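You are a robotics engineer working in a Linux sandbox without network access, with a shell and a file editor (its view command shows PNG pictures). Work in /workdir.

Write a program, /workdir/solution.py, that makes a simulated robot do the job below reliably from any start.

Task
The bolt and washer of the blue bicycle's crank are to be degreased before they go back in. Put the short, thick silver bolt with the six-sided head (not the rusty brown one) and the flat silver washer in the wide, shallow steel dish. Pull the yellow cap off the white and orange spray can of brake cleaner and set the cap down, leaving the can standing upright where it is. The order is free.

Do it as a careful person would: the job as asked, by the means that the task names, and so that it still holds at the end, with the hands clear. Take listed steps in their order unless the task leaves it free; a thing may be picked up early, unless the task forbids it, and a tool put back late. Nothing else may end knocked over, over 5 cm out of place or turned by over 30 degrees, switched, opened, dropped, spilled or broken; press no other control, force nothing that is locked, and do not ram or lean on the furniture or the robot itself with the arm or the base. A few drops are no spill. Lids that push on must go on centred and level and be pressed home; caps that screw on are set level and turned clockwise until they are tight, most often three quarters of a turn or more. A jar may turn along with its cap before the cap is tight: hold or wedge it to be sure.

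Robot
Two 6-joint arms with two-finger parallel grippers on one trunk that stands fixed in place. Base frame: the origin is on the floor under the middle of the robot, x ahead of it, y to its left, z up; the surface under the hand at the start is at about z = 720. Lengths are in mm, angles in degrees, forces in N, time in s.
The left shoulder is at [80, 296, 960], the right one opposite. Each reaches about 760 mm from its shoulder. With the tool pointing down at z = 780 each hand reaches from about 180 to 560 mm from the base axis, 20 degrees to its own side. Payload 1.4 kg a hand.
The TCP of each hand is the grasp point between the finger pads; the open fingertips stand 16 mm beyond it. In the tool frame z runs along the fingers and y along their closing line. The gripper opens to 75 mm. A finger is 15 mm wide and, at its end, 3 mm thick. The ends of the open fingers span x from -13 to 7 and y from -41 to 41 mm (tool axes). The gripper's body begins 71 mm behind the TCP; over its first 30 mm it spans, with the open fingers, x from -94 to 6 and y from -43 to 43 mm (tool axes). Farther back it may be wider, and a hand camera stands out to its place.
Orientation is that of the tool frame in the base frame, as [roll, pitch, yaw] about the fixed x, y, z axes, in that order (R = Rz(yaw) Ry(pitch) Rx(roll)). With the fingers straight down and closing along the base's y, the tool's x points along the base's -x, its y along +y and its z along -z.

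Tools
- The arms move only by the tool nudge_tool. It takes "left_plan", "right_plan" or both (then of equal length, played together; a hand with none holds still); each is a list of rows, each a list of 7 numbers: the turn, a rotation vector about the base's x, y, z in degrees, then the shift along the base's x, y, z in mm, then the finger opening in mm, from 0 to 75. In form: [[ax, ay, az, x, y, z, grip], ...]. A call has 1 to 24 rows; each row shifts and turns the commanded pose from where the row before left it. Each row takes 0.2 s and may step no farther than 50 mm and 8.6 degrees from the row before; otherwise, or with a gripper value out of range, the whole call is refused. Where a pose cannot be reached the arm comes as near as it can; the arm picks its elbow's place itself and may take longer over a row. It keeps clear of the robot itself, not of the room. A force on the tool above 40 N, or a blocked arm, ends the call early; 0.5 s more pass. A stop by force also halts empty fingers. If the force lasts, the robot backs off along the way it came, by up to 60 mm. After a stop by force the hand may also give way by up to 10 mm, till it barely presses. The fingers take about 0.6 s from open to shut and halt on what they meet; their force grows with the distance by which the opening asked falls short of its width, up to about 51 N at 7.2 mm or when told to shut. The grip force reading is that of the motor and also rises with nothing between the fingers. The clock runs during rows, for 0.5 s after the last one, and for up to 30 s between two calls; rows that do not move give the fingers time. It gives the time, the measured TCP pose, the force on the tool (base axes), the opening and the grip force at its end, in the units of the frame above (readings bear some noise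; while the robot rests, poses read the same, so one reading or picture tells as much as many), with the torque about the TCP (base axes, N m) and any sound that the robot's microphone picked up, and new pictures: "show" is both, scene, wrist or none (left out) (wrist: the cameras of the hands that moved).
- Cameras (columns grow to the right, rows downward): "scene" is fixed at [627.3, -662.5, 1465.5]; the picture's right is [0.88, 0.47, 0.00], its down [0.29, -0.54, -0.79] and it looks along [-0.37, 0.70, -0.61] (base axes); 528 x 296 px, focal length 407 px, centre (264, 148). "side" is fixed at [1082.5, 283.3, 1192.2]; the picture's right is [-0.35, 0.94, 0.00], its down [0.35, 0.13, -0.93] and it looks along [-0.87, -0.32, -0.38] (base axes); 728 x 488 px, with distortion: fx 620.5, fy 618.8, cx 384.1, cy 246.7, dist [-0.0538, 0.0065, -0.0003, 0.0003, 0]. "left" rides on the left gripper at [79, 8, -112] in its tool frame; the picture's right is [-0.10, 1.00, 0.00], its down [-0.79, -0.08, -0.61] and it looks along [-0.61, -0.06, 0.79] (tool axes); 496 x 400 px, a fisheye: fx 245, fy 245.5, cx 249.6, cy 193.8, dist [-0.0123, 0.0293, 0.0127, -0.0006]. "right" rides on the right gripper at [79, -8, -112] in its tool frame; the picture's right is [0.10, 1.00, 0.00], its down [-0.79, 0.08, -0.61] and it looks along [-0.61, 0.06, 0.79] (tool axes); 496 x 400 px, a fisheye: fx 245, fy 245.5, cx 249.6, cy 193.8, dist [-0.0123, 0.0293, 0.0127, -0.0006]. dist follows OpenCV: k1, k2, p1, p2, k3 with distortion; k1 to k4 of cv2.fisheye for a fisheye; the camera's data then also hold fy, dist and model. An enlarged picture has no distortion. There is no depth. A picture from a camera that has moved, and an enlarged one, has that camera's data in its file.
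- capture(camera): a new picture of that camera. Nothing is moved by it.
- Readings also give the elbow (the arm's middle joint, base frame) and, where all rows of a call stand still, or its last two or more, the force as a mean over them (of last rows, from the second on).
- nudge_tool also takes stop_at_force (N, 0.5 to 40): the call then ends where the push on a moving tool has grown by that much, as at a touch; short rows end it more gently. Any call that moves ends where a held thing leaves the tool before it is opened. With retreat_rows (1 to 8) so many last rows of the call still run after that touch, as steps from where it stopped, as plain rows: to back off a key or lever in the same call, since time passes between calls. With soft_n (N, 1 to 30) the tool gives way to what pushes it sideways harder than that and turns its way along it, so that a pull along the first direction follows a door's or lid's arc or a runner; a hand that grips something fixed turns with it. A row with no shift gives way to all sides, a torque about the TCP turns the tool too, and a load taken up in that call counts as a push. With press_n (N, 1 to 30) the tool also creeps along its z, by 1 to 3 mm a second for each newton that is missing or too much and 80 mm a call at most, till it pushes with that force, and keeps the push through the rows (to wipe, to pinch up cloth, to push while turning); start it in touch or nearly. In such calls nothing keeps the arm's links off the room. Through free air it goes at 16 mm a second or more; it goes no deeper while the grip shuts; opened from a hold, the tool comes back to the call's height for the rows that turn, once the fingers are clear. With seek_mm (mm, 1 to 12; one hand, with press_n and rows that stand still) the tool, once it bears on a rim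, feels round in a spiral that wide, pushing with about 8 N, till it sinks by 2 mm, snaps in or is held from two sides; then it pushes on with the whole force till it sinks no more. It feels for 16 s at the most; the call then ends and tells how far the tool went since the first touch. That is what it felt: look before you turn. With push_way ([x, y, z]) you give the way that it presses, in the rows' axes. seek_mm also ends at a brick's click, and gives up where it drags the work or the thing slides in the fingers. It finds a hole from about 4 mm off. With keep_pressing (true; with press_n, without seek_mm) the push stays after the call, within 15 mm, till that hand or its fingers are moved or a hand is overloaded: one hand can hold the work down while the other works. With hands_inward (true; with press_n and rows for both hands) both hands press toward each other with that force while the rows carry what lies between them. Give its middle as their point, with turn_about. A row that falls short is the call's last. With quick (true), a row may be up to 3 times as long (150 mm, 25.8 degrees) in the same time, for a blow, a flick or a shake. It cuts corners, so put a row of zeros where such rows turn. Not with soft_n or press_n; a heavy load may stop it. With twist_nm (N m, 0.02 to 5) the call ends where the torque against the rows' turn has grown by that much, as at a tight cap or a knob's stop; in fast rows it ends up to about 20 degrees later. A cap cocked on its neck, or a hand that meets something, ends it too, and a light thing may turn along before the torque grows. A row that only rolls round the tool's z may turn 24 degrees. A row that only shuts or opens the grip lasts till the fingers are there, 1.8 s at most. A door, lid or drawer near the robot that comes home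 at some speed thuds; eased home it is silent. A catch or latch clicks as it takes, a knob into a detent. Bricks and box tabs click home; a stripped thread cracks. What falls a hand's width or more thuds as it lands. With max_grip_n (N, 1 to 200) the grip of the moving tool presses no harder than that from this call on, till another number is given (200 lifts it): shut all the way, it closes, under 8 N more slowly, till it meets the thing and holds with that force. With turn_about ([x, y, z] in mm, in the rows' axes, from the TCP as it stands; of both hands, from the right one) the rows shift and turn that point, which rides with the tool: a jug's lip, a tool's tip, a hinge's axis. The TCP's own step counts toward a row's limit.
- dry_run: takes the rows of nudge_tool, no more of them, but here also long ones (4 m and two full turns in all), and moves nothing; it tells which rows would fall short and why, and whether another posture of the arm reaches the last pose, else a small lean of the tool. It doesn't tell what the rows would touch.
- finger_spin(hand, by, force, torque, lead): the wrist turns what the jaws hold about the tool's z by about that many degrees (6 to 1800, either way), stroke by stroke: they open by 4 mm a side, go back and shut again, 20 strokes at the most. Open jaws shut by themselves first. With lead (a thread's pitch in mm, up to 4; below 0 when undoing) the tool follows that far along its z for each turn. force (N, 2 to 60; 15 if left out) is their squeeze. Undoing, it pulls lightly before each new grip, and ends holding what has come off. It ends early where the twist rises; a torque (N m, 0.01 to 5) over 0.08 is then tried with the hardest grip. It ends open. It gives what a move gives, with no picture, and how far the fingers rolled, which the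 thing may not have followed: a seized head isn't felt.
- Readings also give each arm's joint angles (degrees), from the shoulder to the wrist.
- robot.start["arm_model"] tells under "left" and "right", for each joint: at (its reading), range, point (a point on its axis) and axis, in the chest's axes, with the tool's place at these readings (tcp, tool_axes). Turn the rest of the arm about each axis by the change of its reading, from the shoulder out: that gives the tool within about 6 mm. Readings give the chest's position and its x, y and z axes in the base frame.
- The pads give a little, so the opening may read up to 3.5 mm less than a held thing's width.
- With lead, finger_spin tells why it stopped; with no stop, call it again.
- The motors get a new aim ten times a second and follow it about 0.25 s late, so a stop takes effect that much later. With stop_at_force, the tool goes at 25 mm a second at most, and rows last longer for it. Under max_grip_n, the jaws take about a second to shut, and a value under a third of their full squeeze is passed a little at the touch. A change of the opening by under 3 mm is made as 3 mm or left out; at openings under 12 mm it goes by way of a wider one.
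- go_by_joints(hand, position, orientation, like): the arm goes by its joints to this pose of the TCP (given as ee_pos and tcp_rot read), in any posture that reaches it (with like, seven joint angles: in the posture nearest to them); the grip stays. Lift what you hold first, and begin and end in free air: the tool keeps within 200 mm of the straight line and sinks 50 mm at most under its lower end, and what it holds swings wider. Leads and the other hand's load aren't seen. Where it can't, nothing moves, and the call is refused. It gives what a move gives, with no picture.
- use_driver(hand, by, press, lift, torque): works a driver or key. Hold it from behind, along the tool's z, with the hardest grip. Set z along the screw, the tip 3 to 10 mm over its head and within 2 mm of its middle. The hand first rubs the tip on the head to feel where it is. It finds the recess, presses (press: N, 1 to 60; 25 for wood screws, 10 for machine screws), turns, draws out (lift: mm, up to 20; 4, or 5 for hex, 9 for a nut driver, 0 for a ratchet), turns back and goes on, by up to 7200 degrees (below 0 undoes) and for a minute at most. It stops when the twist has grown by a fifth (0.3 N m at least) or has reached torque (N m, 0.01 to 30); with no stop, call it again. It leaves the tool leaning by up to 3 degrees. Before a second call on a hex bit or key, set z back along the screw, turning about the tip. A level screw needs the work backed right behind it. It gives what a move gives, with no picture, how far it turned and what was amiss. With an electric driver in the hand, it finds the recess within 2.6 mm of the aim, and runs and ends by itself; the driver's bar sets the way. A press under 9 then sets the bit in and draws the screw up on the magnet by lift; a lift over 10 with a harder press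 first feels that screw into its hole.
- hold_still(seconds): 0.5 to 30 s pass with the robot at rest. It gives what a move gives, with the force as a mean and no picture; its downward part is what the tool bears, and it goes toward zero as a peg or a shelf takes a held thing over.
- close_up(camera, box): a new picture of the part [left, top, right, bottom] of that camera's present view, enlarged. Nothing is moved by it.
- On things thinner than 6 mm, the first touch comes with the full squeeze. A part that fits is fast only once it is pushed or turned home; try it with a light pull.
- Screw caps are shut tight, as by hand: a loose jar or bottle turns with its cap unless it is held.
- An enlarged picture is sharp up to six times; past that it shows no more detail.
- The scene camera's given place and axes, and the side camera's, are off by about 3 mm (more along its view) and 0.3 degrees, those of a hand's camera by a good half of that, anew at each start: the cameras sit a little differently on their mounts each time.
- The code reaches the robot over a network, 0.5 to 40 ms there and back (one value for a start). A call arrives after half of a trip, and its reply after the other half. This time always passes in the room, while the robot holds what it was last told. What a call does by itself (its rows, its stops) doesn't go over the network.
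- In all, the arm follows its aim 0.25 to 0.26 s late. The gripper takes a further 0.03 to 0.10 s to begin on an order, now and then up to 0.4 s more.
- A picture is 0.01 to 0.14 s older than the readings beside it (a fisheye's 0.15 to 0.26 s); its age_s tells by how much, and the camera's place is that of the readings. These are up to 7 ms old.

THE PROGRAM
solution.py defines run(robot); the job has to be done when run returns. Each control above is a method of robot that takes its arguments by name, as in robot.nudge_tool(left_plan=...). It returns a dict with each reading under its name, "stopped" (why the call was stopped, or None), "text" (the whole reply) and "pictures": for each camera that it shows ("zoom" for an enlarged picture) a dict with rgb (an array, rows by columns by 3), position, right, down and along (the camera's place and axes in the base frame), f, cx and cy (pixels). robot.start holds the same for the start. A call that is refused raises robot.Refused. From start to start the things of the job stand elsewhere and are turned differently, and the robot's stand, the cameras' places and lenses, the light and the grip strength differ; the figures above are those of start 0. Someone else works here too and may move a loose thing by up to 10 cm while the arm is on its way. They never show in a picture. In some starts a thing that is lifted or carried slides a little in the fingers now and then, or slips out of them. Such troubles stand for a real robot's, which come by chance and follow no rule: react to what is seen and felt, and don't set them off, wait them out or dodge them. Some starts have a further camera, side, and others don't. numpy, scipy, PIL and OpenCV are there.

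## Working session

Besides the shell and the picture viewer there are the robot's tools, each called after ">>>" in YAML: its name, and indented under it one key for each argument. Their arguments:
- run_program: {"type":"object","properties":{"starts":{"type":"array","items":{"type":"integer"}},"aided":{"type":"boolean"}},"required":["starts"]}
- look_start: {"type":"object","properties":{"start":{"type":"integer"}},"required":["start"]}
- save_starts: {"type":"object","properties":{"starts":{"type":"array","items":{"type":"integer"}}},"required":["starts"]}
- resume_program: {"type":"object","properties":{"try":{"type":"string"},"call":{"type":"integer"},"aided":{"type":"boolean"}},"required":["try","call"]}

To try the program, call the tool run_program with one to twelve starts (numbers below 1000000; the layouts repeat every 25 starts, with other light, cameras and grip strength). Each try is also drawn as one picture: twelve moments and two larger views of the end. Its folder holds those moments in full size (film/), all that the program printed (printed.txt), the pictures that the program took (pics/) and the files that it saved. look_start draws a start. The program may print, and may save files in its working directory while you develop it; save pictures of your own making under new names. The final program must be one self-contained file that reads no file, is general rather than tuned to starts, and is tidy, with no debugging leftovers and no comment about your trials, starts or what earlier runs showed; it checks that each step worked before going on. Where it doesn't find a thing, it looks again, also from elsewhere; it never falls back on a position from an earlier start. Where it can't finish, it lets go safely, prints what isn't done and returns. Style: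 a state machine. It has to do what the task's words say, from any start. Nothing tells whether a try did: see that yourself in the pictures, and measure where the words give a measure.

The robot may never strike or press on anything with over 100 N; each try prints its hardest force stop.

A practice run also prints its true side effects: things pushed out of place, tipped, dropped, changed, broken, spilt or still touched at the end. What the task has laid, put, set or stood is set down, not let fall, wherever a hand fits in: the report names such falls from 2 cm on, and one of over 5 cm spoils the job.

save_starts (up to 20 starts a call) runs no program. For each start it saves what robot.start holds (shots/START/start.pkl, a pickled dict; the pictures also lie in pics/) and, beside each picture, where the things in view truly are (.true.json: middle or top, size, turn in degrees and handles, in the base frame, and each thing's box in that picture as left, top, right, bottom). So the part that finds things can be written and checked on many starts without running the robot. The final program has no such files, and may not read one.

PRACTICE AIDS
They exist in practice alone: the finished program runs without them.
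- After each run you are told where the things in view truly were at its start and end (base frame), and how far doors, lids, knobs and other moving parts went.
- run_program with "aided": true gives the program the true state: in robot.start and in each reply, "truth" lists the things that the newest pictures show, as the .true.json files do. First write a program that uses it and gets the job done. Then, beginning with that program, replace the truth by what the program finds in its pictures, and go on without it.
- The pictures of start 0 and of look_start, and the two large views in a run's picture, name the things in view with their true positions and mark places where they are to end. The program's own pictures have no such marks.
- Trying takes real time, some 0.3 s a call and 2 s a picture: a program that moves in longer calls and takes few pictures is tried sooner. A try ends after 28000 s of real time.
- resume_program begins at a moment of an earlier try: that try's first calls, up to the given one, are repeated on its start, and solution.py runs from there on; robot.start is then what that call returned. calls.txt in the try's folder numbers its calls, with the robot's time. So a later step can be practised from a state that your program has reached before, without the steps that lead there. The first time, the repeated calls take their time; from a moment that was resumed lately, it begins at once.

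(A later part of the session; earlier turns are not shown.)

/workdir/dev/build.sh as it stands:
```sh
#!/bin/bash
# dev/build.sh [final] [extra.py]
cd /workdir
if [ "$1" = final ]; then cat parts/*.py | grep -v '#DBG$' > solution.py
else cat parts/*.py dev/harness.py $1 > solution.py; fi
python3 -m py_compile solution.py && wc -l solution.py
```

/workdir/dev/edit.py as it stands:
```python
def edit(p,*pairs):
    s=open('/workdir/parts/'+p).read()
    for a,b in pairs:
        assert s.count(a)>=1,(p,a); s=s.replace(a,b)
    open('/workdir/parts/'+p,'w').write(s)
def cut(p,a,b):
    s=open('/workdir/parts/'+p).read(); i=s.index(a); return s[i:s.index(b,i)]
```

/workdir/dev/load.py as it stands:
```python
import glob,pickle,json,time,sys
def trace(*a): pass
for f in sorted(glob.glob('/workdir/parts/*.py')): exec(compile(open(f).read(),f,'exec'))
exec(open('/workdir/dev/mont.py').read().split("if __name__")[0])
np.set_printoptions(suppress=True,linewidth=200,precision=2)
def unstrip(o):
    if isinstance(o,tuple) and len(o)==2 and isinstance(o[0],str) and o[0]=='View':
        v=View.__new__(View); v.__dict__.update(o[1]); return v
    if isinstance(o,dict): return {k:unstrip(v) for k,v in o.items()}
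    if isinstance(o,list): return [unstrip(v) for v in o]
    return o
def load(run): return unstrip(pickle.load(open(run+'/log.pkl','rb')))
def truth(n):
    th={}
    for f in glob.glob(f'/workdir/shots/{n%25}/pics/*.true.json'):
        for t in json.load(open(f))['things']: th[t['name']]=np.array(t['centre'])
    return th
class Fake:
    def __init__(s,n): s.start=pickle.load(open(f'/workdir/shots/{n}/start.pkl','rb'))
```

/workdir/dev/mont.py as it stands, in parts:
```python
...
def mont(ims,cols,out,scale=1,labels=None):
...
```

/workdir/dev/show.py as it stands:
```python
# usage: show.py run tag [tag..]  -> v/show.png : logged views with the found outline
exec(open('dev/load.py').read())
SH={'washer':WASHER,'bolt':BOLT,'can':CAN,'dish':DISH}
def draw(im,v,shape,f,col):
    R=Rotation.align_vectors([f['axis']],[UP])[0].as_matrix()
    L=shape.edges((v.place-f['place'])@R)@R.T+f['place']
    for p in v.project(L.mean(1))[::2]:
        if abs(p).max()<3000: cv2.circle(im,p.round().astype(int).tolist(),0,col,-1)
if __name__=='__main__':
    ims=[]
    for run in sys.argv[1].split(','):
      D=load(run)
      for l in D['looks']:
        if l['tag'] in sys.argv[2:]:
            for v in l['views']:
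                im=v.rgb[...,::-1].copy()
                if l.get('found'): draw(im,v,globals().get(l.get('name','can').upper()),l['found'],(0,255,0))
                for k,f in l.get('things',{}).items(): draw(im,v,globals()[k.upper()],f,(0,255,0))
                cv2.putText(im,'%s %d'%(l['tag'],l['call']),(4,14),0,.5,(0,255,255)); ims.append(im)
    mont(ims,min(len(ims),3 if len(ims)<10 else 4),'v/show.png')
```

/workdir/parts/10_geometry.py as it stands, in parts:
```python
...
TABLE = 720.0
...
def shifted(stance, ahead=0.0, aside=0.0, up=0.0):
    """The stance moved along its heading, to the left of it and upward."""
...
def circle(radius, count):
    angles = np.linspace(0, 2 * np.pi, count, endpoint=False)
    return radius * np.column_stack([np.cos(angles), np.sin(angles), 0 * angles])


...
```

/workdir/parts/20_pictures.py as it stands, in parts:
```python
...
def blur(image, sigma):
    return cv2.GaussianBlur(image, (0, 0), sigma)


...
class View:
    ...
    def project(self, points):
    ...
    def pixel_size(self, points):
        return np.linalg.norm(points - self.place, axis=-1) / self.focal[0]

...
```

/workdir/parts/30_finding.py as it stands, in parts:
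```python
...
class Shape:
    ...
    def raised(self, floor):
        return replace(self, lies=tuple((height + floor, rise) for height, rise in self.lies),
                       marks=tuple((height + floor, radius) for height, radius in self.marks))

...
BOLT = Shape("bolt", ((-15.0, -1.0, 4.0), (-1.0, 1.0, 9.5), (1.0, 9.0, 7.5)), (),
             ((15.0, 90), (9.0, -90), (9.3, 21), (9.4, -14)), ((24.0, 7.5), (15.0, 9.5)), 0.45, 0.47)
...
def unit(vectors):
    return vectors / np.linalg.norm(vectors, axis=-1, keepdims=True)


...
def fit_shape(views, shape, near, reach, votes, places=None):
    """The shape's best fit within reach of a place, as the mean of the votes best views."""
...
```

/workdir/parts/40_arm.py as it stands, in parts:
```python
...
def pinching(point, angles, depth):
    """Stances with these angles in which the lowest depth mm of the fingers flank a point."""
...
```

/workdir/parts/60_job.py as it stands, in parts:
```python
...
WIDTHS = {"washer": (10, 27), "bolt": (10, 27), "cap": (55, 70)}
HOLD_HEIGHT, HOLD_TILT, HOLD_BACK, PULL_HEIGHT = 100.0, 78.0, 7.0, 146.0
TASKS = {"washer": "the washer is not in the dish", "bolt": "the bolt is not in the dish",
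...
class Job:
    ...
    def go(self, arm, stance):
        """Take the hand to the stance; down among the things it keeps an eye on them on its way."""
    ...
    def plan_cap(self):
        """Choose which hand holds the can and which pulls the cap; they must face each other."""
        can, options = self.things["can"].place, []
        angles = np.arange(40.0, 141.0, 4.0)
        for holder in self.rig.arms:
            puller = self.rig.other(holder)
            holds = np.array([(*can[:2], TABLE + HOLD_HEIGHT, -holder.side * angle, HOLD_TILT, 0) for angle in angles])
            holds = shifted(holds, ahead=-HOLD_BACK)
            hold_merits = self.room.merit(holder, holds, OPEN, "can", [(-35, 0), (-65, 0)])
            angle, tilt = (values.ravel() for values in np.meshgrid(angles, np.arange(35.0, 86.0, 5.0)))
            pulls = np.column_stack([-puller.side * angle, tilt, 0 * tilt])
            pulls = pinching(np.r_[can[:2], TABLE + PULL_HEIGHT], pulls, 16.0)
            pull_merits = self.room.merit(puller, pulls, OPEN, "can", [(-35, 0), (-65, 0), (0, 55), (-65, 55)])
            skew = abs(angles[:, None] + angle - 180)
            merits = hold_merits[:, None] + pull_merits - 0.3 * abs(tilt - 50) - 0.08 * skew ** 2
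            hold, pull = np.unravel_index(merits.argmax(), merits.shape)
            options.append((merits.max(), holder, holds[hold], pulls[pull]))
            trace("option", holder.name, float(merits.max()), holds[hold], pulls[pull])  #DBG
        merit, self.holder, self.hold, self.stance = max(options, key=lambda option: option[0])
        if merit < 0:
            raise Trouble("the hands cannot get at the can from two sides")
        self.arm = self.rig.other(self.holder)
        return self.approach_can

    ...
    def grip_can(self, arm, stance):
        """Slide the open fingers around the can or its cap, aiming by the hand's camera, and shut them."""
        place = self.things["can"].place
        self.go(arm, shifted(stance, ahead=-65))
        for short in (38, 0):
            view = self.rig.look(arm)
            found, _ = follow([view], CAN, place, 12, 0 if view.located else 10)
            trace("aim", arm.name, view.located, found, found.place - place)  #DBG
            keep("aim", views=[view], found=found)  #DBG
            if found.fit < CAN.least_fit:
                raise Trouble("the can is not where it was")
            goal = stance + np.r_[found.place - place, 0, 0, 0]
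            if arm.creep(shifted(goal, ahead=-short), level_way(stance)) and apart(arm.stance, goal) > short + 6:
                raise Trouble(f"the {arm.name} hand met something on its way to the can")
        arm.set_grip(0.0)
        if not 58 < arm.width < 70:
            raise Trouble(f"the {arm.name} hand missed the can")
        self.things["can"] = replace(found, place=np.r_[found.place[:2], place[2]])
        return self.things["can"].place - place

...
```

```bash
cd /workdir && python3 - <<'E'
exec(open('dev/edit.py').read())
edit('60_job.py',('HOLD_HEIGHT, HOLD_TILT, HOLD_BACK, PULL_HEIGHT = 100.0, 78.0, 7.0, 146.0','HOLD_HEIGHT, HOLD_TILT, HOLD_BACK = 100.0, 78.0, 9.0\nPULL_HEIGHT, PULL_BACK = 156.0, 2.5'),
('''            pulls = pinching(np.r_[can[:2], TABLE + PULL_HEIGHT], pulls, 16.0)
''','''            pulls = shifted(pinching(np.r_[can[:2], TABLE + PULL_HEIGHT], pulls, 16.0), ahead=-PULL_BACK)
'''),
('self.go(arm, shifted(stance, ahead=-65))','self.go(arm, shifted(stance, ahead=-65, up=8))'))
E
(OMP_NUM_THREADS=1 python3 dev/kin.py 0 25 1 > /tmp/k1.txt 2>&1 & OMP_NUM_THREADS=1 python3 dev/kin.py 0 25 2 bolt > /tmp/k2.txt 2>&1; wait); cat /tmp/k1.txt /tmp/k2.txt | sed 's/np.float64//g' | cut -c1-230
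```

```text
0 bolt->[ 378. -117.] done 3 tries [1, 1, 1] gap ((-7.3), 'pull_cap right') lee ((11.1), 'approach left') high 100 rows 547 3s 
1 dish->[422. 290.] done 3 tries [1, 1, 1] gap ((-7.9), 'pull_cap left') lee ((4.6), 'survey left') high 118 rows 550 3s 
2 dish->[353. 342.] done 3 tries [1, 1, 1] gap ((-5.9), 'release_can left') lee ((9.7), 'approach left') high 119 rows 567 3s 
3 washer->[298.  60.] done 3 tries [1, 1, 1] gap ((-7.3), 'release_can right') lee ((9.6), 'approach left') high 113 rows 540 3s 
4 washer->[287.  17.] done 3 tries [1, 1, 1] gap ((-7.6), 'pull_cap right') lee ((5.4), 'survey left') high 115 rows 531 3s 
5 dish->[537. 188.] done 3 tries [1, 1, 1] gap ((-14.8), 'pull_cap right') lee ((2.6), 'survey left') high 109 rows 525 2s 
6 washer->[425. 135.] done 3 tries [1, 1, 1] gap ((-3.1), 'release_can right') lee ((10.2), 'approach left') high 115 rows 519 3s 
7 can->[592.  -5.] done 3 tries [1, 1, 1] gap ((-10.6), 'release_can left') lee ((8.2), 'approach_can right') high 115 rows 553 3s 
8 can->[413. -50.] done 3 tries [1, 1, 1] gap ((-4.8), 'pull_cap right') lee ((8.5), 'approach left') high 112 rows 514 3s 
9 washer->[288.  84.] done 3 tries [1, 1, 1] gap ((-5.3), 'pull_cap right') lee ((9.0), 'survey left') high 115 rows 534 3s 
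10 washer->[350.  63.] done 3 tries [1, 2, 1] gap ((-8.4), 'pull_cap left') lee ((9.0), 'approach right') high 110 rows 708 4s 
11 dish->[563. 366.] done 3 tries [1, 1, 1] gap ((-10.3), 'release_can left') lee ((6.7), 'survey right') high 117 rows 544 3s 
12 can->[664. -47.] done 3 tries [1, 1, 1] gap ((-17.8), 'release_can left') lee ((4.1), 'hold_can left') high 116 rows 570 2s 
13 dish->[463. 288.] done 3 tries [1, 1, 1] gap ((-10.9), 'pull_cap left') lee ((8.1), 'approach left') high 110 rows 528 3s 
14 can->[532.  44.] done 3 tries [1, 1, 1] gap ((-8.5), 'release_can right') lee ((8.5), 'approach_can right') high 118 rows 527 3s 
15 washer->[304.  59.] done 3 tries [1, 1, 1] gap ((-10.8), 'release_can left') lee ((4.4), 'survey left') high 115 rows 576 3s 
16 can->[582.  -6.] done 3 tries [1, 1, 1] gap ((-9.6), 'pull_cap left') lee ((7.7), 'survey left') high 110 rows 516 3s 
17 can->[575. 161.] done 3 tries [1, 1, 1] gap ((-16.8), 'pull_cap right') lee ((6.5), 'hold_can right') high 118 rows 533 2s 
18 dish->[531. 250.] done 3 tries [1, 1, 1] gap ((-8.2), 'pull_cap right') lee ((8.7), 'approach left') high 110 rows 519 3s 
19 dish->[592. 293.] done 3 tries [1, 1, 1] gap ((-5.2), 'pull_cap right') lee ((5.2), 'survey right') high 119 rows 563 3s 
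20 dish->[528. 328.] done 3 tries [1, 1, 1] gap ((-10.6), 'pull_cap right') lee ((7.9), 'survey left') high 115 rows 544 3s 
21 dish->[356. 213.] done 3 tries [1, 1, 1] gap ((-7.3), 'pull_cap left') lee ((10.3), 'approach_can right') high 110 rows 532 4s 
22 bolt->[361. -49.] done 3 tries [1, 1, 1] gap ((-7.2), 'pull_cap left') lee ((9.5), 'approach left') high 97 rows 526 3s 
23 can->[505. -62.] done 3 tries [1, 2, 1] gap ((-7.9), 'pull_cap left') lee ((10.3), 'survey left') high 110 rows 678 4s 
24 bolt->[ 340. -345.] done 3 tries [1, 1, 1] gap ((-4.9), 'pull_cap left') lee ((10.6), 'survey left') high 104 rows 574 3s 
0 bolt->[ 381. -146.] done 3 tries [1, 1, 1] gap ((-7.3), 'pull_cap right') lee ((10.2), 'approach left') high 102 rows 548 3s 
1 bolt->[ 413. -291.] done 3 tries [1, 1, 1] gap ((-7.4), 'pull_cap left') lee ((4.6), 'survey left') high 102 rows 548 3s 
2 bolt->[ 318. -104.] done 3 tries [1, 1, 1] gap ((-5.9), 'release_can left') lee ((11.1), 'survey left') high 97 rows 550 3s 
3 bolt->[ 502. -241.] done 3 tries [1, 1, 1] gap ((-7.3), 'release_can right') lee ((9.6), 'set_down right') high 103 rows 552 3s 
4 bolt->[ 291. -189.] done 3 tries [1, 1, 1] gap ((-7.6), 'pull_cap right') lee ((5.4), 'survey left') high 105 rows 529 3s 
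5 bolt->[ 509. -218.] done 3 tries [1, 1, 1] gap ((-14.8), 'pull_cap right') lee ((2.6), 'survey left') high 104 rows 561 2s 
6 bolt->[ 438. -224.] done 3 tries [1, 1, 1] gap ((-3.1), 'release_can right') lee ((9.3), 'set_down right') high 104 rows 540 3s 
7 bolt->[ 547. -143.] done 3 tries [1, 1, 1] gap ((-14.9), 'pull_cap right') lee ((4.5), 'hold_can right') high 107 rows 557 2s 
8 bolt->[662. -70.] done 3 tries [1, 1, 1] gap ((-5.9), 'pull_cap left') lee ((5.2), 'set_down right') high 103 rows 556 3s 
9 bolt->[345. -70.] done 3 tries [1, 1, 1] gap ((-5.3), 'pull_cap right') lee ((9.0), 'survey left') high 105 rows 531 3s 
10 bolt->[ 545. -195.] done 3 tries [1, 2, 1] gap ((-8.4), 'pull_cap left') lee ((8.8), 'approach right') high 104 rows 687 4s 
11 bolt->[ 356. -219.] done 3 tries [1, 1, 1] gap ((-10.3), 'release_can left') lee ((6.7), 'survey right') high 103 rows 534 3s 
12 bolt->[ 478. -320.] done 3 tries [1, 1, 1] gap ((-12.7), 'pull_cap right') lee ((5.8), 'survey left') high 100 rows 558 2s 
13 bolt->[ 433. -131.] done 3 tries [1, 1, 1] gap ((-10.9), 'pull_cap left') lee ((8.4), 'approach_can right') high 97 rows 527 3s 
14 bolt->[ 465. -105.] done 3 tries [1, 1, 1] gap ((-5.3), 'pull_cap right') lee ((12.0), 'survey left') high 106 rows 550 3s 
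15 bolt->[ 477. -288.] done 3 tries [1, 1, 1] gap ((-10.8), 'release_can left') lee ((4.4), 'survey left') high 104 rows 589 3s 
16 bolt->[ 443. -156.] done 3 tries [1, 1, 1] gap ((-8.4), 'release_can right') lee ((7.7), 'survey left') high 103 rows 535 3s 
17 bolt->[ 427. -169.] done 3 tries [1, 1, 1] gap ((-10.5), 'pull_cap right') lee ((9.8), 'approach left') high 102 rows 533 3s 
18 bolt->[523. -56.] done 3 tries [1, 1, 1] gap ((-8.2), 'pull_cap right') lee ((8.7), 'survey left') high 108 rows 527 3s 
19 bolt->[ 343. -285.] done 3 tries [1, 1, 1] gap ((-5.2), 'pull_cap right') lee ((5.2), 'survey right') high 102 rows 552 3s 
20 bolt->[ 522. -154.] done 3 tries [1, 1, 1] gap ((-10.6), 'pull_cap right') lee ((6.3), 'approach left') high 101 rows 536 3s 
21 bolt->[ 324. -100.] done 3 tries [1, 1, 1] gap ((-6.9), 'pull_cap left') lee ((10.5), 'survey left') high 97 rows 523 3s 
22 bolt->[269. -51.] done 3 tries [1, 1, 1] gap ((-7.2), 'pull_cap left') lee ((11.3), 'survey right') high 102 rows 528 3s 
23 bolt->[ 516. -325.] done 3 tries [1, 2, 1] gap ((-6.4), 'pull_cap left') lee ((9.0), 'approach right') high 98 rows 708 4s 
24 bolt->[ 257. -265.] done 3 tries [1, 1, 1] gap ((-4.9), 'pull_cap left') lee ((10.2), 'approach left') high 109 rows 566 3s 
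```

```bash
cd /workdir && dev/build.sh
```

```text
1654 solution.py
```

>>> run_program:
  starts: [0,3,7,12]
  aided: true

```text
start 0: the program ran to its end; ended at 277 s after 316 calls; force stops 0; side effects: none; picture: runs/015_start0/film.png
truly, at the start (base frame, mm): crank bolt middle [431.0, -80.0, 732.0], turned -37.0 degrees; parts dish middle [476.0, 260.0, 741.0], turned -91.0 degrees; 22 mm washer middle [327.0, 11.0, 721.0], turned -163.0 degrees; brake cleaner can middle [448.0, 107.0, 801.0], turned -168.0 degrees; lid middle [448.0, 107.0, 873.0], turned -168.0 degrees; open tin middle [330.0, -490.0, 757.0], turned -90.0 degrees; pedal middle [413.0, -641.0, 730.0], turned -10.0 degrees; pedal platform middle [410.0, -654.0, 730.0], turned to 0.0 degrees (shut 0.0, open 360.0)
truly, at the end (base frame, mm): crank bolt middle [492.0, 265.0, 746.0], turned -6.0 degrees; parts dish middle [476.0, 260.0, 741.0], turned -91.0 degrees; 22 mm washer middle [460.0, 264.0, 735.0], turned -126.0 degrees; brake cleaner can middle [448.0, 108.0, 801.0], turned -168.0 degrees; open tin middle [330.0, -490.0, 757.0], turned -90.0 degrees; lid middle [366.0, 176.0, 743.0], turned -93.0 degrees; pedal middle [413.0, -641.0, 730.0], turned -10.0 degrees; pedal platform middle [410.0, -654.0, 730.0], turned to 0.0 degrees (shut 0.0, open 360.0); 13 mm spanner middle [641.0, -290.0, 723.0], turned -177.0 degrees
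truly, parts that move: pedal platform turns from 0 (shut) to 360 (open) degrees: 0 at the start, 0 to 0 on the way, 0 at the end; pliers handle turns from 0 (shut) to 28 (open) degrees: 0 at the start, 0 to 0 on the way, 0 at the end; pliers handle turns from 0 (shut) to 28 (open) degrees: 0 at the start, 0 to 0 on the way, 0 at the end; pliers handle turns from 0 (shut) to 28 (open) degrees: 0 at the start, 0 to 0 on the way, 0 at the end
calls 316, robot time 277, real 409, cpu 52

start 3: the program ran to its end; ended at 267 s after 300 calls; force stops 0; side effects: none; picture: runs/015_start3/film.png
truly, at the start (base frame, mm): crank bolt middle [489.0, -175.0, 732.0], turned 123.0 degrees; parts dish middle [436.0, 224.0, 741.0], turned 122.0 degrees; 22 mm washer middle [288.0, 2.0, 721.0], turned 147.0 degrees; brake cleaner can middle [486.0, 63.0, 801.0], turned 3.0 degrees; lid middle [486.0, 63.0, 873.0], turned 3.0 degrees; open tin middle [280.0, -540.0, 757.0], turned -90.0 degrees; pedal middle [363.0, -691.0, 730.0], turned -10.0 degrees; pedal platform middle [360.0, -704.0, 730.0], turned to 0.0 degrees (shut 0.0, open 360.0); 13 mm spanner middle [591.0, -340.0, 723.0], turned -177.0 degrees; screwdriver middle [658.0, 160.0, 728.0], turned -152.0 degrees
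truly, at the end (base frame, mm): crank bolt middle [440.0, 213.0, 744.0], turned 101.0 degrees; parts dish middle [436.0, 224.0, 741.0], turned 122.0 degrees; 22 mm washer middle [407.0, 222.0, 735.0], turned 169.0 degrees; brake cleaner can middle [487.0, 64.0, 801.0], turned 3.0 degrees; open tin middle [280.0, -540.0, 757.0], turned -90.0 degrees; pedal middle [363.0, -691.0, 730.0], turned -10.0 degrees; 13 mm spanner middle [591.0, -340.0, 723.0], turned -177.0 degrees; pedal platform middle [360.0, -704.0, 730.0], turned to 0.0 degrees (shut 0.0, open 360.0); lid middle [386.0, 77.0, 743.0], turned 59.0 degrees; red pliers middle [623.0, -292.0, 726.0], turned 2.0 degrees; pliers handle middle [618.0, -270.0, 726.0], turned to 0.0 degrees (shut 0.0, open 28.0); grease brush middle [338.0, 748.0, 726.0], turned -6.0 degrees
truly, parts that move: pedal platform turns from 0 (shut) to 360 (open) degrees: 0 at the start, 0 to 0 on the way, 0 at the end; pliers handle turns from 0 (shut) to 28 (open) degrees: 0 at the start, 0 to 0 on the way, 0 at the end; pliers handle turns from 0 (shut) to 28 (open) degrees: 0 at the start, 0 to 0 on the way, 0 at the end; pliers handle turns from 0 (shut) to 28 (open) degrees: 0 at the start, 0 to 0 on the way, 0 at the end
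calls 300, robot time 267, real 392, cpu 49

start 7: the program ran to its end; ended at 266 s after 304 calls; force stops 0; side effects: none; picture: runs/015_start7/film.png
truly, at the start (base frame, mm): crank bolt middle [559.0, -217.0, 732.0], turned 20.0 degrees; parts dish middle [471.0, 198.0, 741.0], turned 155.0 degrees; 22 mm washer middle [389.0, 15.0, 721.0], turned 23.0 degrees; brake cleaner can middle [666.0, -16.0, 801.0], turned 120.0 degrees; open tin middle [380.0, -540.0, 757.0], turned -90.0 degrees; pedal middle [463.0, -691.0, 730.0], turned -10.0 degrees; pedal platform middle [460.0, -704.0, 730.0], turned to 0.0 degrees (shut 0.0, open 360.0); lid middle [666.0, -16.0, 873.0], turned 120.0 degrees
truly, at the end (base frame, mm): crank bolt middle [484.0, 203.0, 742.0], turned 63.0 degrees; parts dish middle [471.0, 198.0, 741.0], turned 155.0 degrees; 22 mm washer middle [453.0, 202.0, 735.0], turned 47.0 degrees; brake cleaner can middle [665.0, -17.0, 801.0], turned 120.0 degrees; open tin middle [380.0, -540.0, 757.0], turned -90.0 degrees; pedal middle [463.0, -691.0, 730.0], turned -10.0 degrees; pedal platform middle [460.0, -704.0, 730.0], turned to 0.0 degrees (shut 0.0, open 360.0)
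truly, parts that move: pedal platform turns from 0 (shut) to 360 (open) degrees: 0 at the start, 0 to 0 on the way, 0 at the end; pliers handle turns from 0 (shut) to 28 (open) degrees: 0 at the start, 0 to 0 on the way, 0 at the end; pliers handle turns from 0 (shut) to 28 (open) degrees: 0 at the start, 0 to 0 on the way, 0 at the end; pliers handle turns from 0 (shut) to 28 (open) degrees: 0 at the start, 0 to 0 on the way, 0 at the end
calls 304, robot time 266, real 375, cpu 47

start 12: the program ran to its end; ended at 696 s after 805 calls; force stops 0; side effects: none; picture: runs/015_start12/film.png
truly, at the start (base frame, mm): crank bolt middle [536.0, -292.0, 732.0], turned -145.0 degrees; parts dish middle [440.0, 258.0, 741.0], turned 148.0 degrees; 22 mm washer middle [396.0, 20.0, 721.0], turned 57.0 degrees; brake cleaner can middle [614.0, 28.0, 801.0], turned -120.0 degrees; open tin middle [330.0, -540.0, 757.0], turned -90.0 degrees; pedal middle [413.0, -691.0, 730.0], turned -10.0 degrees; pedal platform middle [410.0, -704.0, 730.0], turned to 0.0 degrees (shut 0.0, open 360.0); lid middle [614.0, 28.0, 873.0], turned -120.0 degrees
truly, at the end (base frame, mm): crank bolt middle [455.0, 240.0, 745.0], turned 93.0 degrees; parts dish middle [440.0, 258.0, 741.0], turned 148.0 degrees; 22 mm washer middle [426.0, 257.0, 735.0], turned 110.0 degrees; brake cleaner can middle [615.0, 28.0, 801.0], turned -119.0 degrees; open tin middle [330.0, -540.0, 757.0], turned -90.0 degrees; pedal middle [413.0, -691.0, 730.0], turned -10.0 degrees; pedal platform middle [410.0, -704.0, 730.0], turned to 0.0 degrees (shut 0.0, open 360.0); 13 mm spanner middle [641.0, -340.0, 723.0], turned -177.0 degrees; grease brush middle [388.0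, 748.0, 726.0], turned -6.0 degrees; lid middle [530.0, 107.0, 743.0], turned -50.0 degrees
truly, parts that move: pedal platform turns from 0 (shut) to 360 (open) degrees: 0 at the start, 0 to 0 on the way, 0 at the end; pliers handle turns from 0 (shut) to 28 (open) degrees: 0 at the start, 0 to 0 on the way, 0 at the end; pliers handle turns from 0 (shut) to 28 (open) degrees: 0 at the start, 0 to 0 on the way, 0 at the end; pliers handle turns from 0 (shut) to 28 (open) degrees: 0 at the start, 0 to 0 on the way, 0 at the end; sliding jaw slides from 0 (shut) to 30 (open) mm: 24 at the start, 24 to 24 on the way, 24 at the end
check: the bolt is not where it was
plan_pick: no hand can get at the bolt
pinch: the fingers missed the bolt
plan_pick: no hand can get at the bolt
plan_pick: no hand can get at the bolt
plan_pick: no hand can get at the bolt
plan_pick: no hand can get at the bolt
Not done: the bolt is not in the dish
calls 805, robot time 696, real 1223, cpu 409
```

```bash
cd /workdir && for s in 0 3 7 12; do echo "=== $s"; grep  "sight\|TROUBLE\|seek\|aim\|pulled\|check can\|down\|elsewhere\|locate.*False" runs/015_start$s/trace.txt | grep -v STATE | cut -c1-150 | head -48; done; python3 dev/show.py runs/015_start12 sight
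```

```text
=== 0
[88 36] seek can <[445.6 108.  808. ] fit 0.81> True
[88 36] seek dish <[476. 261. 762.] fit 0.58> True
[88 36] seek washer <[326.4  11.6 721. ] fit 0.96> True
[88 36] seek bolt <[429.9 -78.  735. ] fit 0.66> True
[97 63] sight washer <[326.   11.2 721. ] fit 0.96> [-0.4 -0.4  0. ] 1
[101 65] sight washer <[325.6  11.6 721. ] fit 0.93> [-0.4  0.4  0. ] 1
[109 71] sight washer <[325.2  11.2 721. ] fit 0.90> [-0.4 -0.4  0. ] 1
[116 78] down [-0.32  0.83 -0.34  0.28 -0.19  0.35]
[144 103] down [ 0.13  0.12  0.4  -0.09  0.59 -0.39]
[150 108] sight washer <[458.5 264.7 734. ] fit 0.93> [ 0.4  -0.4  -1.29] 1
[163 119] sight bolt <[430.3 -79.9 735. ] fit 0.61> [ 0.4  -1.85  0.  ] 1
[167 122] sight bolt <[430.2 -80.4 735. ] fit 0.68> [-0.05 -0.5   0.  ] 1
[175 128] sight bolt <[430.2 -80.4 735. ] fit 0.66> [-0.05 -0.05  0.  ] 1
[179 133] down [-0.51  0.11  0.38 -0.28  0.5   0.01]
[210 161] down [ 0.2  -0.15  1.61 -0.41  0.17  0.14]
[216 166] sight bolt <[491.6 265.6 748. ] fit 0.52> [ 0.5   1.85 -0.62] 1
[228 182] aim right True <[446.6 110.  808. ] fit 0.70> [0. 3. 0.]
[236 190] aim right True <[446.6 106.  808. ] fit 0.75> [ 0. -1.  0.]
[247 200] aim left True <[446.6 108.  808. ] fit 0.78> [0. 2. 0.]
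[254 208] aim left True <[446.6 108.  808. ] fit 0.76> [0. 2. 0.]
[273 228] pulled 9.00 [  8.53 -11.93  28.49]
[306 266] down [ 3.61 -1.83 -0.01 -0.31  1.25  0.1 ]
[311 271] sight cap <[360.8 178.  743. ] fit 0.69> [-3.1  -0.4   0.15] 1
[315 273] check can <[445.6 107.  808. ] fit 0.49> 2.00
=== 3
[83 37] seek can <[483.8  62.7 808. ] fit 0.84> True
[83 37] seek dish <[435. 224. 762.] fit 0.60> True
[83 37] seek washer <[286.8   2.  721. ] fit 0.94> True
[83 37] seek bolt <[ 488.8 -174.8  735. ] fit 0.71> True
[92 62] sight washer <[287.6   0.8 721. ] fit 0.93> [ 0.8 -1.2  0. ] 1
[96 65] sight washer <[287.2   0.8 721. ] fit 0.91> [-0.4  0.   0. ] 1
[104 71] sight washer <[287.2   0.8 721. ] fit 0.93> [0. 0. 0.] 1
[111 78] down [-0.85  0.41 -1.24 -0.1  -0.61  0.49]
[136 101] down [-0.04  0.34 -0.16 -0.37  0.37 -0.3 ]
[142 106] sight washer <[405.5 220.7 734. ] fit 0.91> [-6.4   1.2  -0.72] 1
[150 116] track elsewhere dish <[408. 170. 762.] fit 0.19> <[399. 179. 762.] fit 0.34> 0.51
[154 118] sight bolt <[ 488.3 -175.3  735. ] fit 0.61> [-0.5 -0.5  0. ] 1
[158 121] sight bolt <[ 488.7 -174.9  735. ] fit 0.60> [0.4 0.4 0. ] 1
[166 128] sight bolt <[ 489.6 -174.5  735. ] fit 0.63> [0.85 0.4  0.  ] 1
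[170 132] down [-1.19 -0.18  0.    0.38 -0.07  0.12]
[198 157] down [ 2.28  2.49  0.94 -0.21  1.   -0.3 ]
[204 162] sight bolt <[451.4 242.1 742.3][-0.66 -0.66  0.36] fit 0.50> [ 0.95 14.9  -6.33] 1
[217 179] aim right True <[484.8  63.7 808. ] fit 0.74> [1. 1. 0.]
[224 185] aim right True <[484.8  59.7 808. ] fit 0.74> [ 1. -3.  0.]
[235 196] aim left True <[484.8  61.7 808. ] fit 0.81> [0. 2. 0.]
[242 203] aim left True <[485.8  63.7 808. ] fit 0.77> [1. 4. 0.]
[256 218] pulled 6.00 [ 3.84 -7.89 16.94]
[290 255] down [ 3.33 -2.17 -1.05 -0.64  1.2  -0.01]
[295 260] sight cap <[382.3  78.1 743. ] fit 0.68> [-1.3   1.4   0.95] 1
[299 263] check can <[485.8  61.7 808. ] fit 0.52> 2.00
=== 7
[83 36] seek can <[666.5 -12.9 808. ] fit 0.45> True
[83 36] seek dish <[475. 203. 762.] fit 0.56> True
[83 36] seek washer <[393.2  20.  721. ] fit 0.91> True
[83 36] seek bolt <[ 560.8 -211.7  735. ] fit 0.65> True
[92 60] sight washer <[392.8  19.6 721. ] fit 0.94> [-0.4 -0.4  0. ] 1
[96 62] sight washer <[392.8  19.6 721. ] fit 0.91> [0. 0. 0.] 1
[104 69] sight washer <[392.8  19.6 721. ] fit 0.91> [0. 0. 0.] 1
[112 76] down [ 0.68 -0.83 -1.45  0.09  0.99  0.09]
[135 98] down [ 0.3   0.03 -1.36 -0.27  0.44 -0.48]
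[141 103] sight washer <[457.4 206.1 734. ] fit 0.90> [1.2  4.   0.47] 1
[153 115] sight bolt <[ 560.3 -211.7  735. ] fit 0.66> [-0.5  -0.05  0.  ] 1
[157 118] sight bolt <[ 560.7 -211.8  735. ] fit 0.67> [ 0.4  -0.05  0.  ] 1
[165 124] sight bolt <[ 561.1 -211.8  735. ] fit 0.65> [ 0.4  -0.05  0.  ] 1
[169 128] down [-1.74  0.09 -1.38 -0.01 -0.33  0.13]
[197 153] down [ 1.19  1.81 -0.31 -0.34  0.84 -0.09]
[203 158] sight bolt <[486.1 205.9 742.3][-0.66 -0.66  0.36] fit 0.81> [-5.8  -4.   -5.06] 1
[222 177] aim right True <[668.5  -9.9 808. ] fit 0.71> [2. 2. 0.]
[230 184] aim right True <[667.5 -13.9 808. ] fit 0.77> [ 1. -2.  0.]
[241 196] locate left False [654.26  58.34 895.38] [0. 0. 0.] [0. 0. 0.]
[241 196] aim left False <[670.5 -12.9 808. ] fit 0.69> [3. 1. 0.]
[249 204] locate left False [661.91  33.16 883.99] [ 0. -0.  0.] [ 0.  0. -0.]
[249 204] aim left False <[667.5 -11.9 802. ] fit 0.73> [ 0.  2. -6.]
[259 216] pulled 3.00 [2.64 0.36 9.4 ]
[274 233] locate left False [655.1   61.13 922.17] [ 0. -0.  0.] [ 0. -0.  0.]
[294 254] down [ 2.08  0.88  0.89 -0.23  1.04 -0.6 ]
[299 258] sight cap <[581.8  67.7 753. ][1. 0. 0.] fit 0.42> [-17.5 -12.1  -5. ] 1
[303 261] check can <[666.5 -13.9 808. ] fit 0.64> 2.00
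=== 12
[85 36] seek can <[612.7  23.1 808. ] fit 0.61> True
[85 36] seek dish <[439. 253. 762.] fit 0.62> True
[85 36] seek washer <[398.   15.2 721. ] fit 0.93> True
[85 36] seek bolt <[ 539.7 -294.   735. ] fit 0.64> True
[94 62] sight washer <[397.6  15.2 721. ] fit 0.96> [-0.4  0.   0. ] 1
[98 64] sight washer <[397.6  15.2 721. ] fit 0.93> [0. 0. 0.] 1
[105 69] sight washer <[397.6  15.2 721. ] fit 0.92> [0. 0. 0.] 1
[114 78] down [-0.11 -0.31 -1.71 -0.19  0.4  -0.12]
[139 101] down [-1.21  0.34 -0.82  0.08 -0.49 -0.22]
[145 106] sight washer <[426.1 251.2 734. ] fit 0.94> [ 3.6   0.8  -0.07] 1
[157 118] sight bolt <[ 541.4 -293.6  735. ] fit 0.61> [1.75 0.4  0.  ] 1
[161 120] sight bolt <[ 538.7 -294.5  735. ] fit 0.66> [-2.75 -0.95  0.  ] 1
[168 126] sight bolt <[ 539.5 -294.1  735. ] fit 0.64> [0.85 0.4  0.  ] 1
[174 131] down [ 1.16  0.05 -0.94  0.15  0.21  0.1 ]
[204 158] down [ 1.63  2.69  0.87  0.51  0.98 -0.16]
[210 162] sight bolt <[452.7 268.5 742.3][-0.66 -0.66  0.36] fit 0.41> [-6.25 10.4  -6.29] 1
[210 162] TROUBLE the bolt is not where it was
[282 198] seek bolt <[ 756.6 -169.4  735. ] fit 0.48> True
[282 198] TROUBLE no hand can get at the bolt
[347 257] seek bolt <[ 718.6 -126.8  729.3][-0.81 -0.47  0.36] fit 0.70> True
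[355 296] sight bolt <[ 718.1 -126.4  729.3][-0.66 -0.66  0.36] fit 0.47> [-0.5  0.4  0. ] 1
[359 299] sight bolt <[ 717.1 -127.8  729.3][-0.81 -0.47  0.36] fit 0.67> [-0.95 -1.4   0.  ] 1
[367 305] sight bolt <[ 717.1 -128.3  729.3][-0.81 -0.47  0.36] fit 0.67> [-0.05 -0.5   0.  ] 1
[373 311] down [ 0.03  0.08 -1.32 -0.31 -0.09 -0.01]
[374 313] TROUBLE the fingers missed the bolt
[444 349] seek bolt <[ 773.3 -168.7  729.3][-0.9   0.24  0.36] fit 0.68> True
[444 349] TROUBLE no hand can get at the bolt
[507 408] seek bolt <[ 775.  -168.3  729.3][-0.9   0.24  0.36] fit 0.70> True
[507 408] TROUBLE no hand can get at the bolt
[571 466] seek bolt <[ 774.5 -168.4  729.3][-0.9   0.24  0.36] fit 0.68> True
[571 466] TROUBLE no hand can get at the bolt
[635 524] seek bolt <[ 774.5 -167.8  729.3][-0.9   0.24  0.36] fit 0.69> True
[635 524] TROUBLE no hand can get at the bolt
[714 600] aim right True <[614.7  26.1 808. ] fit 0.76> [1. 3. 0.]
[722 608] aim right True <[614.7  24.1 808. ] fit 0.77> [1. 1. 0.]
[734 620] aim left True <[614.7  24.1 808. ] fit 0.78> [0. 0. 0.]
[742 627] aim left True <[614.7  21.1 808. ] fit 0.72> [ 0. -3.  0.]
[760 647] pulled 7.50 [ 9.45 -7.18 47.48]
[795 684] down [ 2.54 -0.46 -2.75 -0.5   0.93 -0.14]
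[800 689] sight cap <[526.5 102.9 743. ] fit 0.67> [-11.2    3.2   -6.59] 1
[804 692] check can <[615.7  23.1 808. ] fit 0.61> 2.00
```

View /workdir/runs/015_start7/film.png

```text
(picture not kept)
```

```bash
cd /workdir && cat > /tmp/s.py <<'E'
import sys; sys.argv=['x']; __name__='m'
exec(open('dev/show.py').read())
ims=[]
for run,calls in (('runs/015_start12',(210,355,359,367,800)),('runs/015_start3',(204,)),('runs/015_start0',(216,)),('runs/015_start7',(203,299))):
    for l in load(run)['looks']:
        if l['tag']=='sight' and l['call'] in calls:
            v=l['views'][0]; im=v.rgb[...,::-1].copy(); draw(im,v,globals()[l['name'].upper()],l['found'],(0,255,0))
            cv2.putText(im,'%s %d %.2f'%(run[-7:],l['call'],l['found']['fit']),(4,14),0,.5,(0,255,255)); ims.append(cv2.resize(im,(440,440*im.shape[0]//im.shape[1])))
mont(ims,3,'v/show.png')
E
python3 /tmp/s.py
```

```text
(no output)
```

View /workdir/v/show.png

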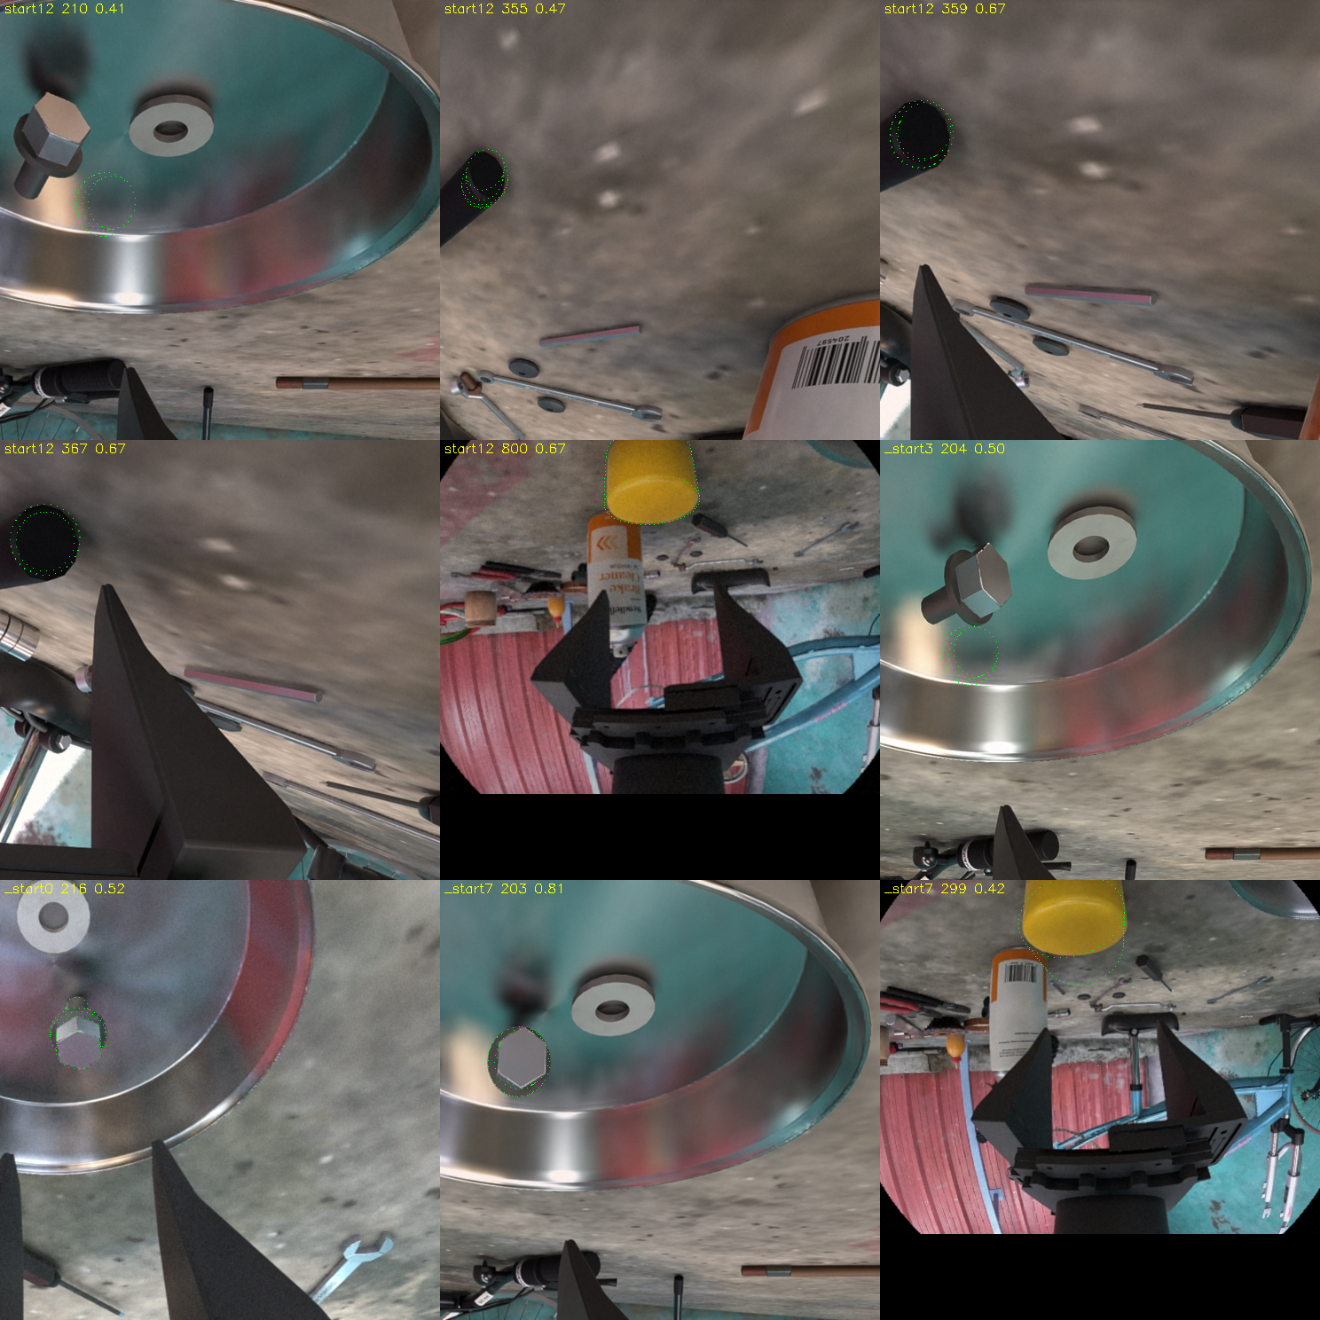

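```bash
cd /workdir && cat > dev/t21.py <<'E'
import sys; __name__='m'
exec(open('dev/show.py').read())
from scipy.optimize import minimize
def model(d,eye):
    R,hh,rf,tf,rs,ls=d; sp=.5; L=[]
    def seg(a,b):
        n=int(np.linalg.norm(b-a)/sp)+2; P=np.linspace(a,b,n); L.append(np.stack([P[:-1],P[1:]],1))
    for z,r in((-1,rf),(-1+tf,rf),(-1-ls,rs),(-1,rs)):
        c=circle(r,int(6.28*r/sp))+(0,0,z); L.append(np.stack([c,np.roll(c,1,0)],1))
    H=circle(R,6)
    for k in range(6):
        for z in(-1+tf,-1+tf+hh): seg(H[k]+(0,0,z),H[k-1]+(0,0,z))
        seg(H[k]+(0,0,-1+tf),H[k]+(0,0,-1+tf+hh))
    b,D=np.arctan2(eye[1],eye[0]),np.hypot(*eye[:2])
    for lo,hi,r in((-1-ls,-1,rs),(-1,-1+tf,rf)):
        for s in(-1,1):
            if D>r:
                a=b+s*np.arccos(r/D); p=r*np.array([np.cos(a),np.sin(a),0]); seg(p+(0,0,lo),p+(0,0,hi))
    L=np.vstack(L); m=L.mean(1); S=m+np.linspace(.05,1.4,60)[:,None,None]**2*16*unit(eye-m)
    rad=np.hypot(S[...,0],S[...,1]); N=circle(1,12)[1::2]
    hid=((S[...,2]>-1-ls)&(S[...,2]<-1)&(rad<rs-.1))|((S[...,2]>-1)&(S[...,2]<-1+tf)&(rad<rf-.1))|((S[...,2]>-1+tf)&(S[...,2]<-1+tf+hh)&((S@N.T).max(-1)<R*.866-.1))
    return L[~hid.any(0)]
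def field(v,p,sig):
    s=sig/v.pixel_size(p); im=blur(np.log(v.rgb.astype(np.float32)+12),s)
    dn,rt=(cv2.Sobel(im,cv2.CV_32F,*o,scale=s/8) for o in((0,1),(1,0)))
    return np.dstack([(dn**2-rt**2).mean(2),2*(dn*rt).mean(2)])/((dn**2+rt**2).mean(2)+.03**2)[...,None]
def score(v,F,x,d):
    R=Rotation.from_euler('ZYZ',x[3:],degrees=True).as_matrix(); L=model(d,(v.place-x[:3])@R)@R.T+x[:3]
    px=v.project(L); w=(px[:,1]-px[:,0])@[1j,1]; f=cv2.remap(F,px.mean(1)[None].astype(np.float32),None,cv2.INTER_LINEAR)[0]@[1,-1j]
    return -((f*(w/abs(w))**2).real*abs(w)).sum()/abs(w).sum()
d0=np.array([8.,8,9.5,2,4,14]); C=[]
for run,call,p in(('runs/015_start12',210,(455,235)),('runs/015_start3',204,(439,213)),('runs/015_start7',203,(486,206)),('runs/015_start0',167,(430,-80)),('runs/015_start7',157,(561,-212))):
    l=[l for l in load(run)['looks'] if l['tag']=='sight' and l['call']==call][0]; v=l['views'][0]
    f=fit_shape([v],BOLT.raised(13*(p[1]>0)),np.array(p,float),9,1); print(f)
    F=field(v,f.place,.45); best=None
    for roll in range(0,60,12):
        x=np.r_[f.place,np.degrees([np.arctan2(f.axis[1],f.axis[0]),np.arccos(f.axis[2])]),roll]
        r=minimize(lambda y:-score(v,F,x+y*(1,1,1,5,5,5),d0),np.zeros(6),method='Nelder-Mead',options=dict(initial_simplex=np.vstack([np.zeros(6),np.eye(6)*.8]),maxfev=300))
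        if best is None or r.fun<best[0]: best=(r.fun,x+r.x*(1,1,1,5,5,5))
    x=best[1]; F=field(v,f.place,.25)
    r=minimize(lambda y:-score(v,F,x+y[:6]*(1,1,1,5,5,5),d0+np.r_[y[6:8],0,y[8:]]),np.zeros(11),method='Nelder-Mead',options=dict(initial_simplex=np.vstack([np.zeros(11),np.eye(11)*.4]),maxfev=1200))
    print(run,call,'%.2f'%-best[0],x,'|','%.2f'%-r.fun,x+r.x[:6]*(1,1,1,5,5,5),d0+np.r_[r.x[6:8],0,r.x[8:]])
E
python3 dev/t21.py
```

```text
Found(place=array([451.85, 234.1 , 742.4 ]), axis=array([-0.84, -0.49, -0.24]), fit=0.6280524134635925)
runs/015_start12 210 0.78 [ 453.05  235.52  741.33 -147.89  109.15   30.58] | 0.78 [ 453.01  235.63  741.24 -147.51  108.66   30.55] [ 8.07  7.57  9.5   2.09  3.99 14.5 ]
Found(place=array([434.95, 212.55, 742.4 ]), axis=array([-0.97,  0.  , -0.24]), fit=0.3996432423591614)
runs/015_start3 204 0.72 [435.76 213.72 741.6  189.84  90.83  23.26] | 0.69 [435.75 213.52 741.66 189.93  90.98  24.73] [ 8.14  7.8   9.5   2.16  3.84 14.3 ]
Found(place=array([486. , 206. , 742.3]), axis=array([-0.66, -0.66,  0.36]), fit=0.7939998507499695)
runs/015_start7 203 0.87 [ 485.71  205.9   742.21 -130.98   66.08    4.38] | 0.82 [ 485.8   205.66  742.56 -131.7    66.94    3.95] [ 7.86  8.61  9.5   3.43  4.32 13.4 ]
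Found(place=array([430., -80., 735.]), axis=array([0., 0., 1.]), fit=0.6664490699768066)
runs/015_start0 167 0.71 [431.3  -81.29 733.2   11.61  -0.2   10.63] | 0.67 [431.38 -81.24 733.16  12.51  -0.33  10.74] [ 8.09  7.38  9.5   2.34  3.79 14.47]
Found(place=array([ 561., -212.,  735.]), axis=array([0., 0., 1.]), fit=0.6829001903533936)
runs/015_start7 157 0.64 [ 561.52 -211.64  734.55   13.32   -1.93    6.5 ] | 0.66 [ 561.34 -211.66  734.76   12.62   -0.75    6.57] [ 8.14  7.22  9.5   2.31  3.89 14.36]
```

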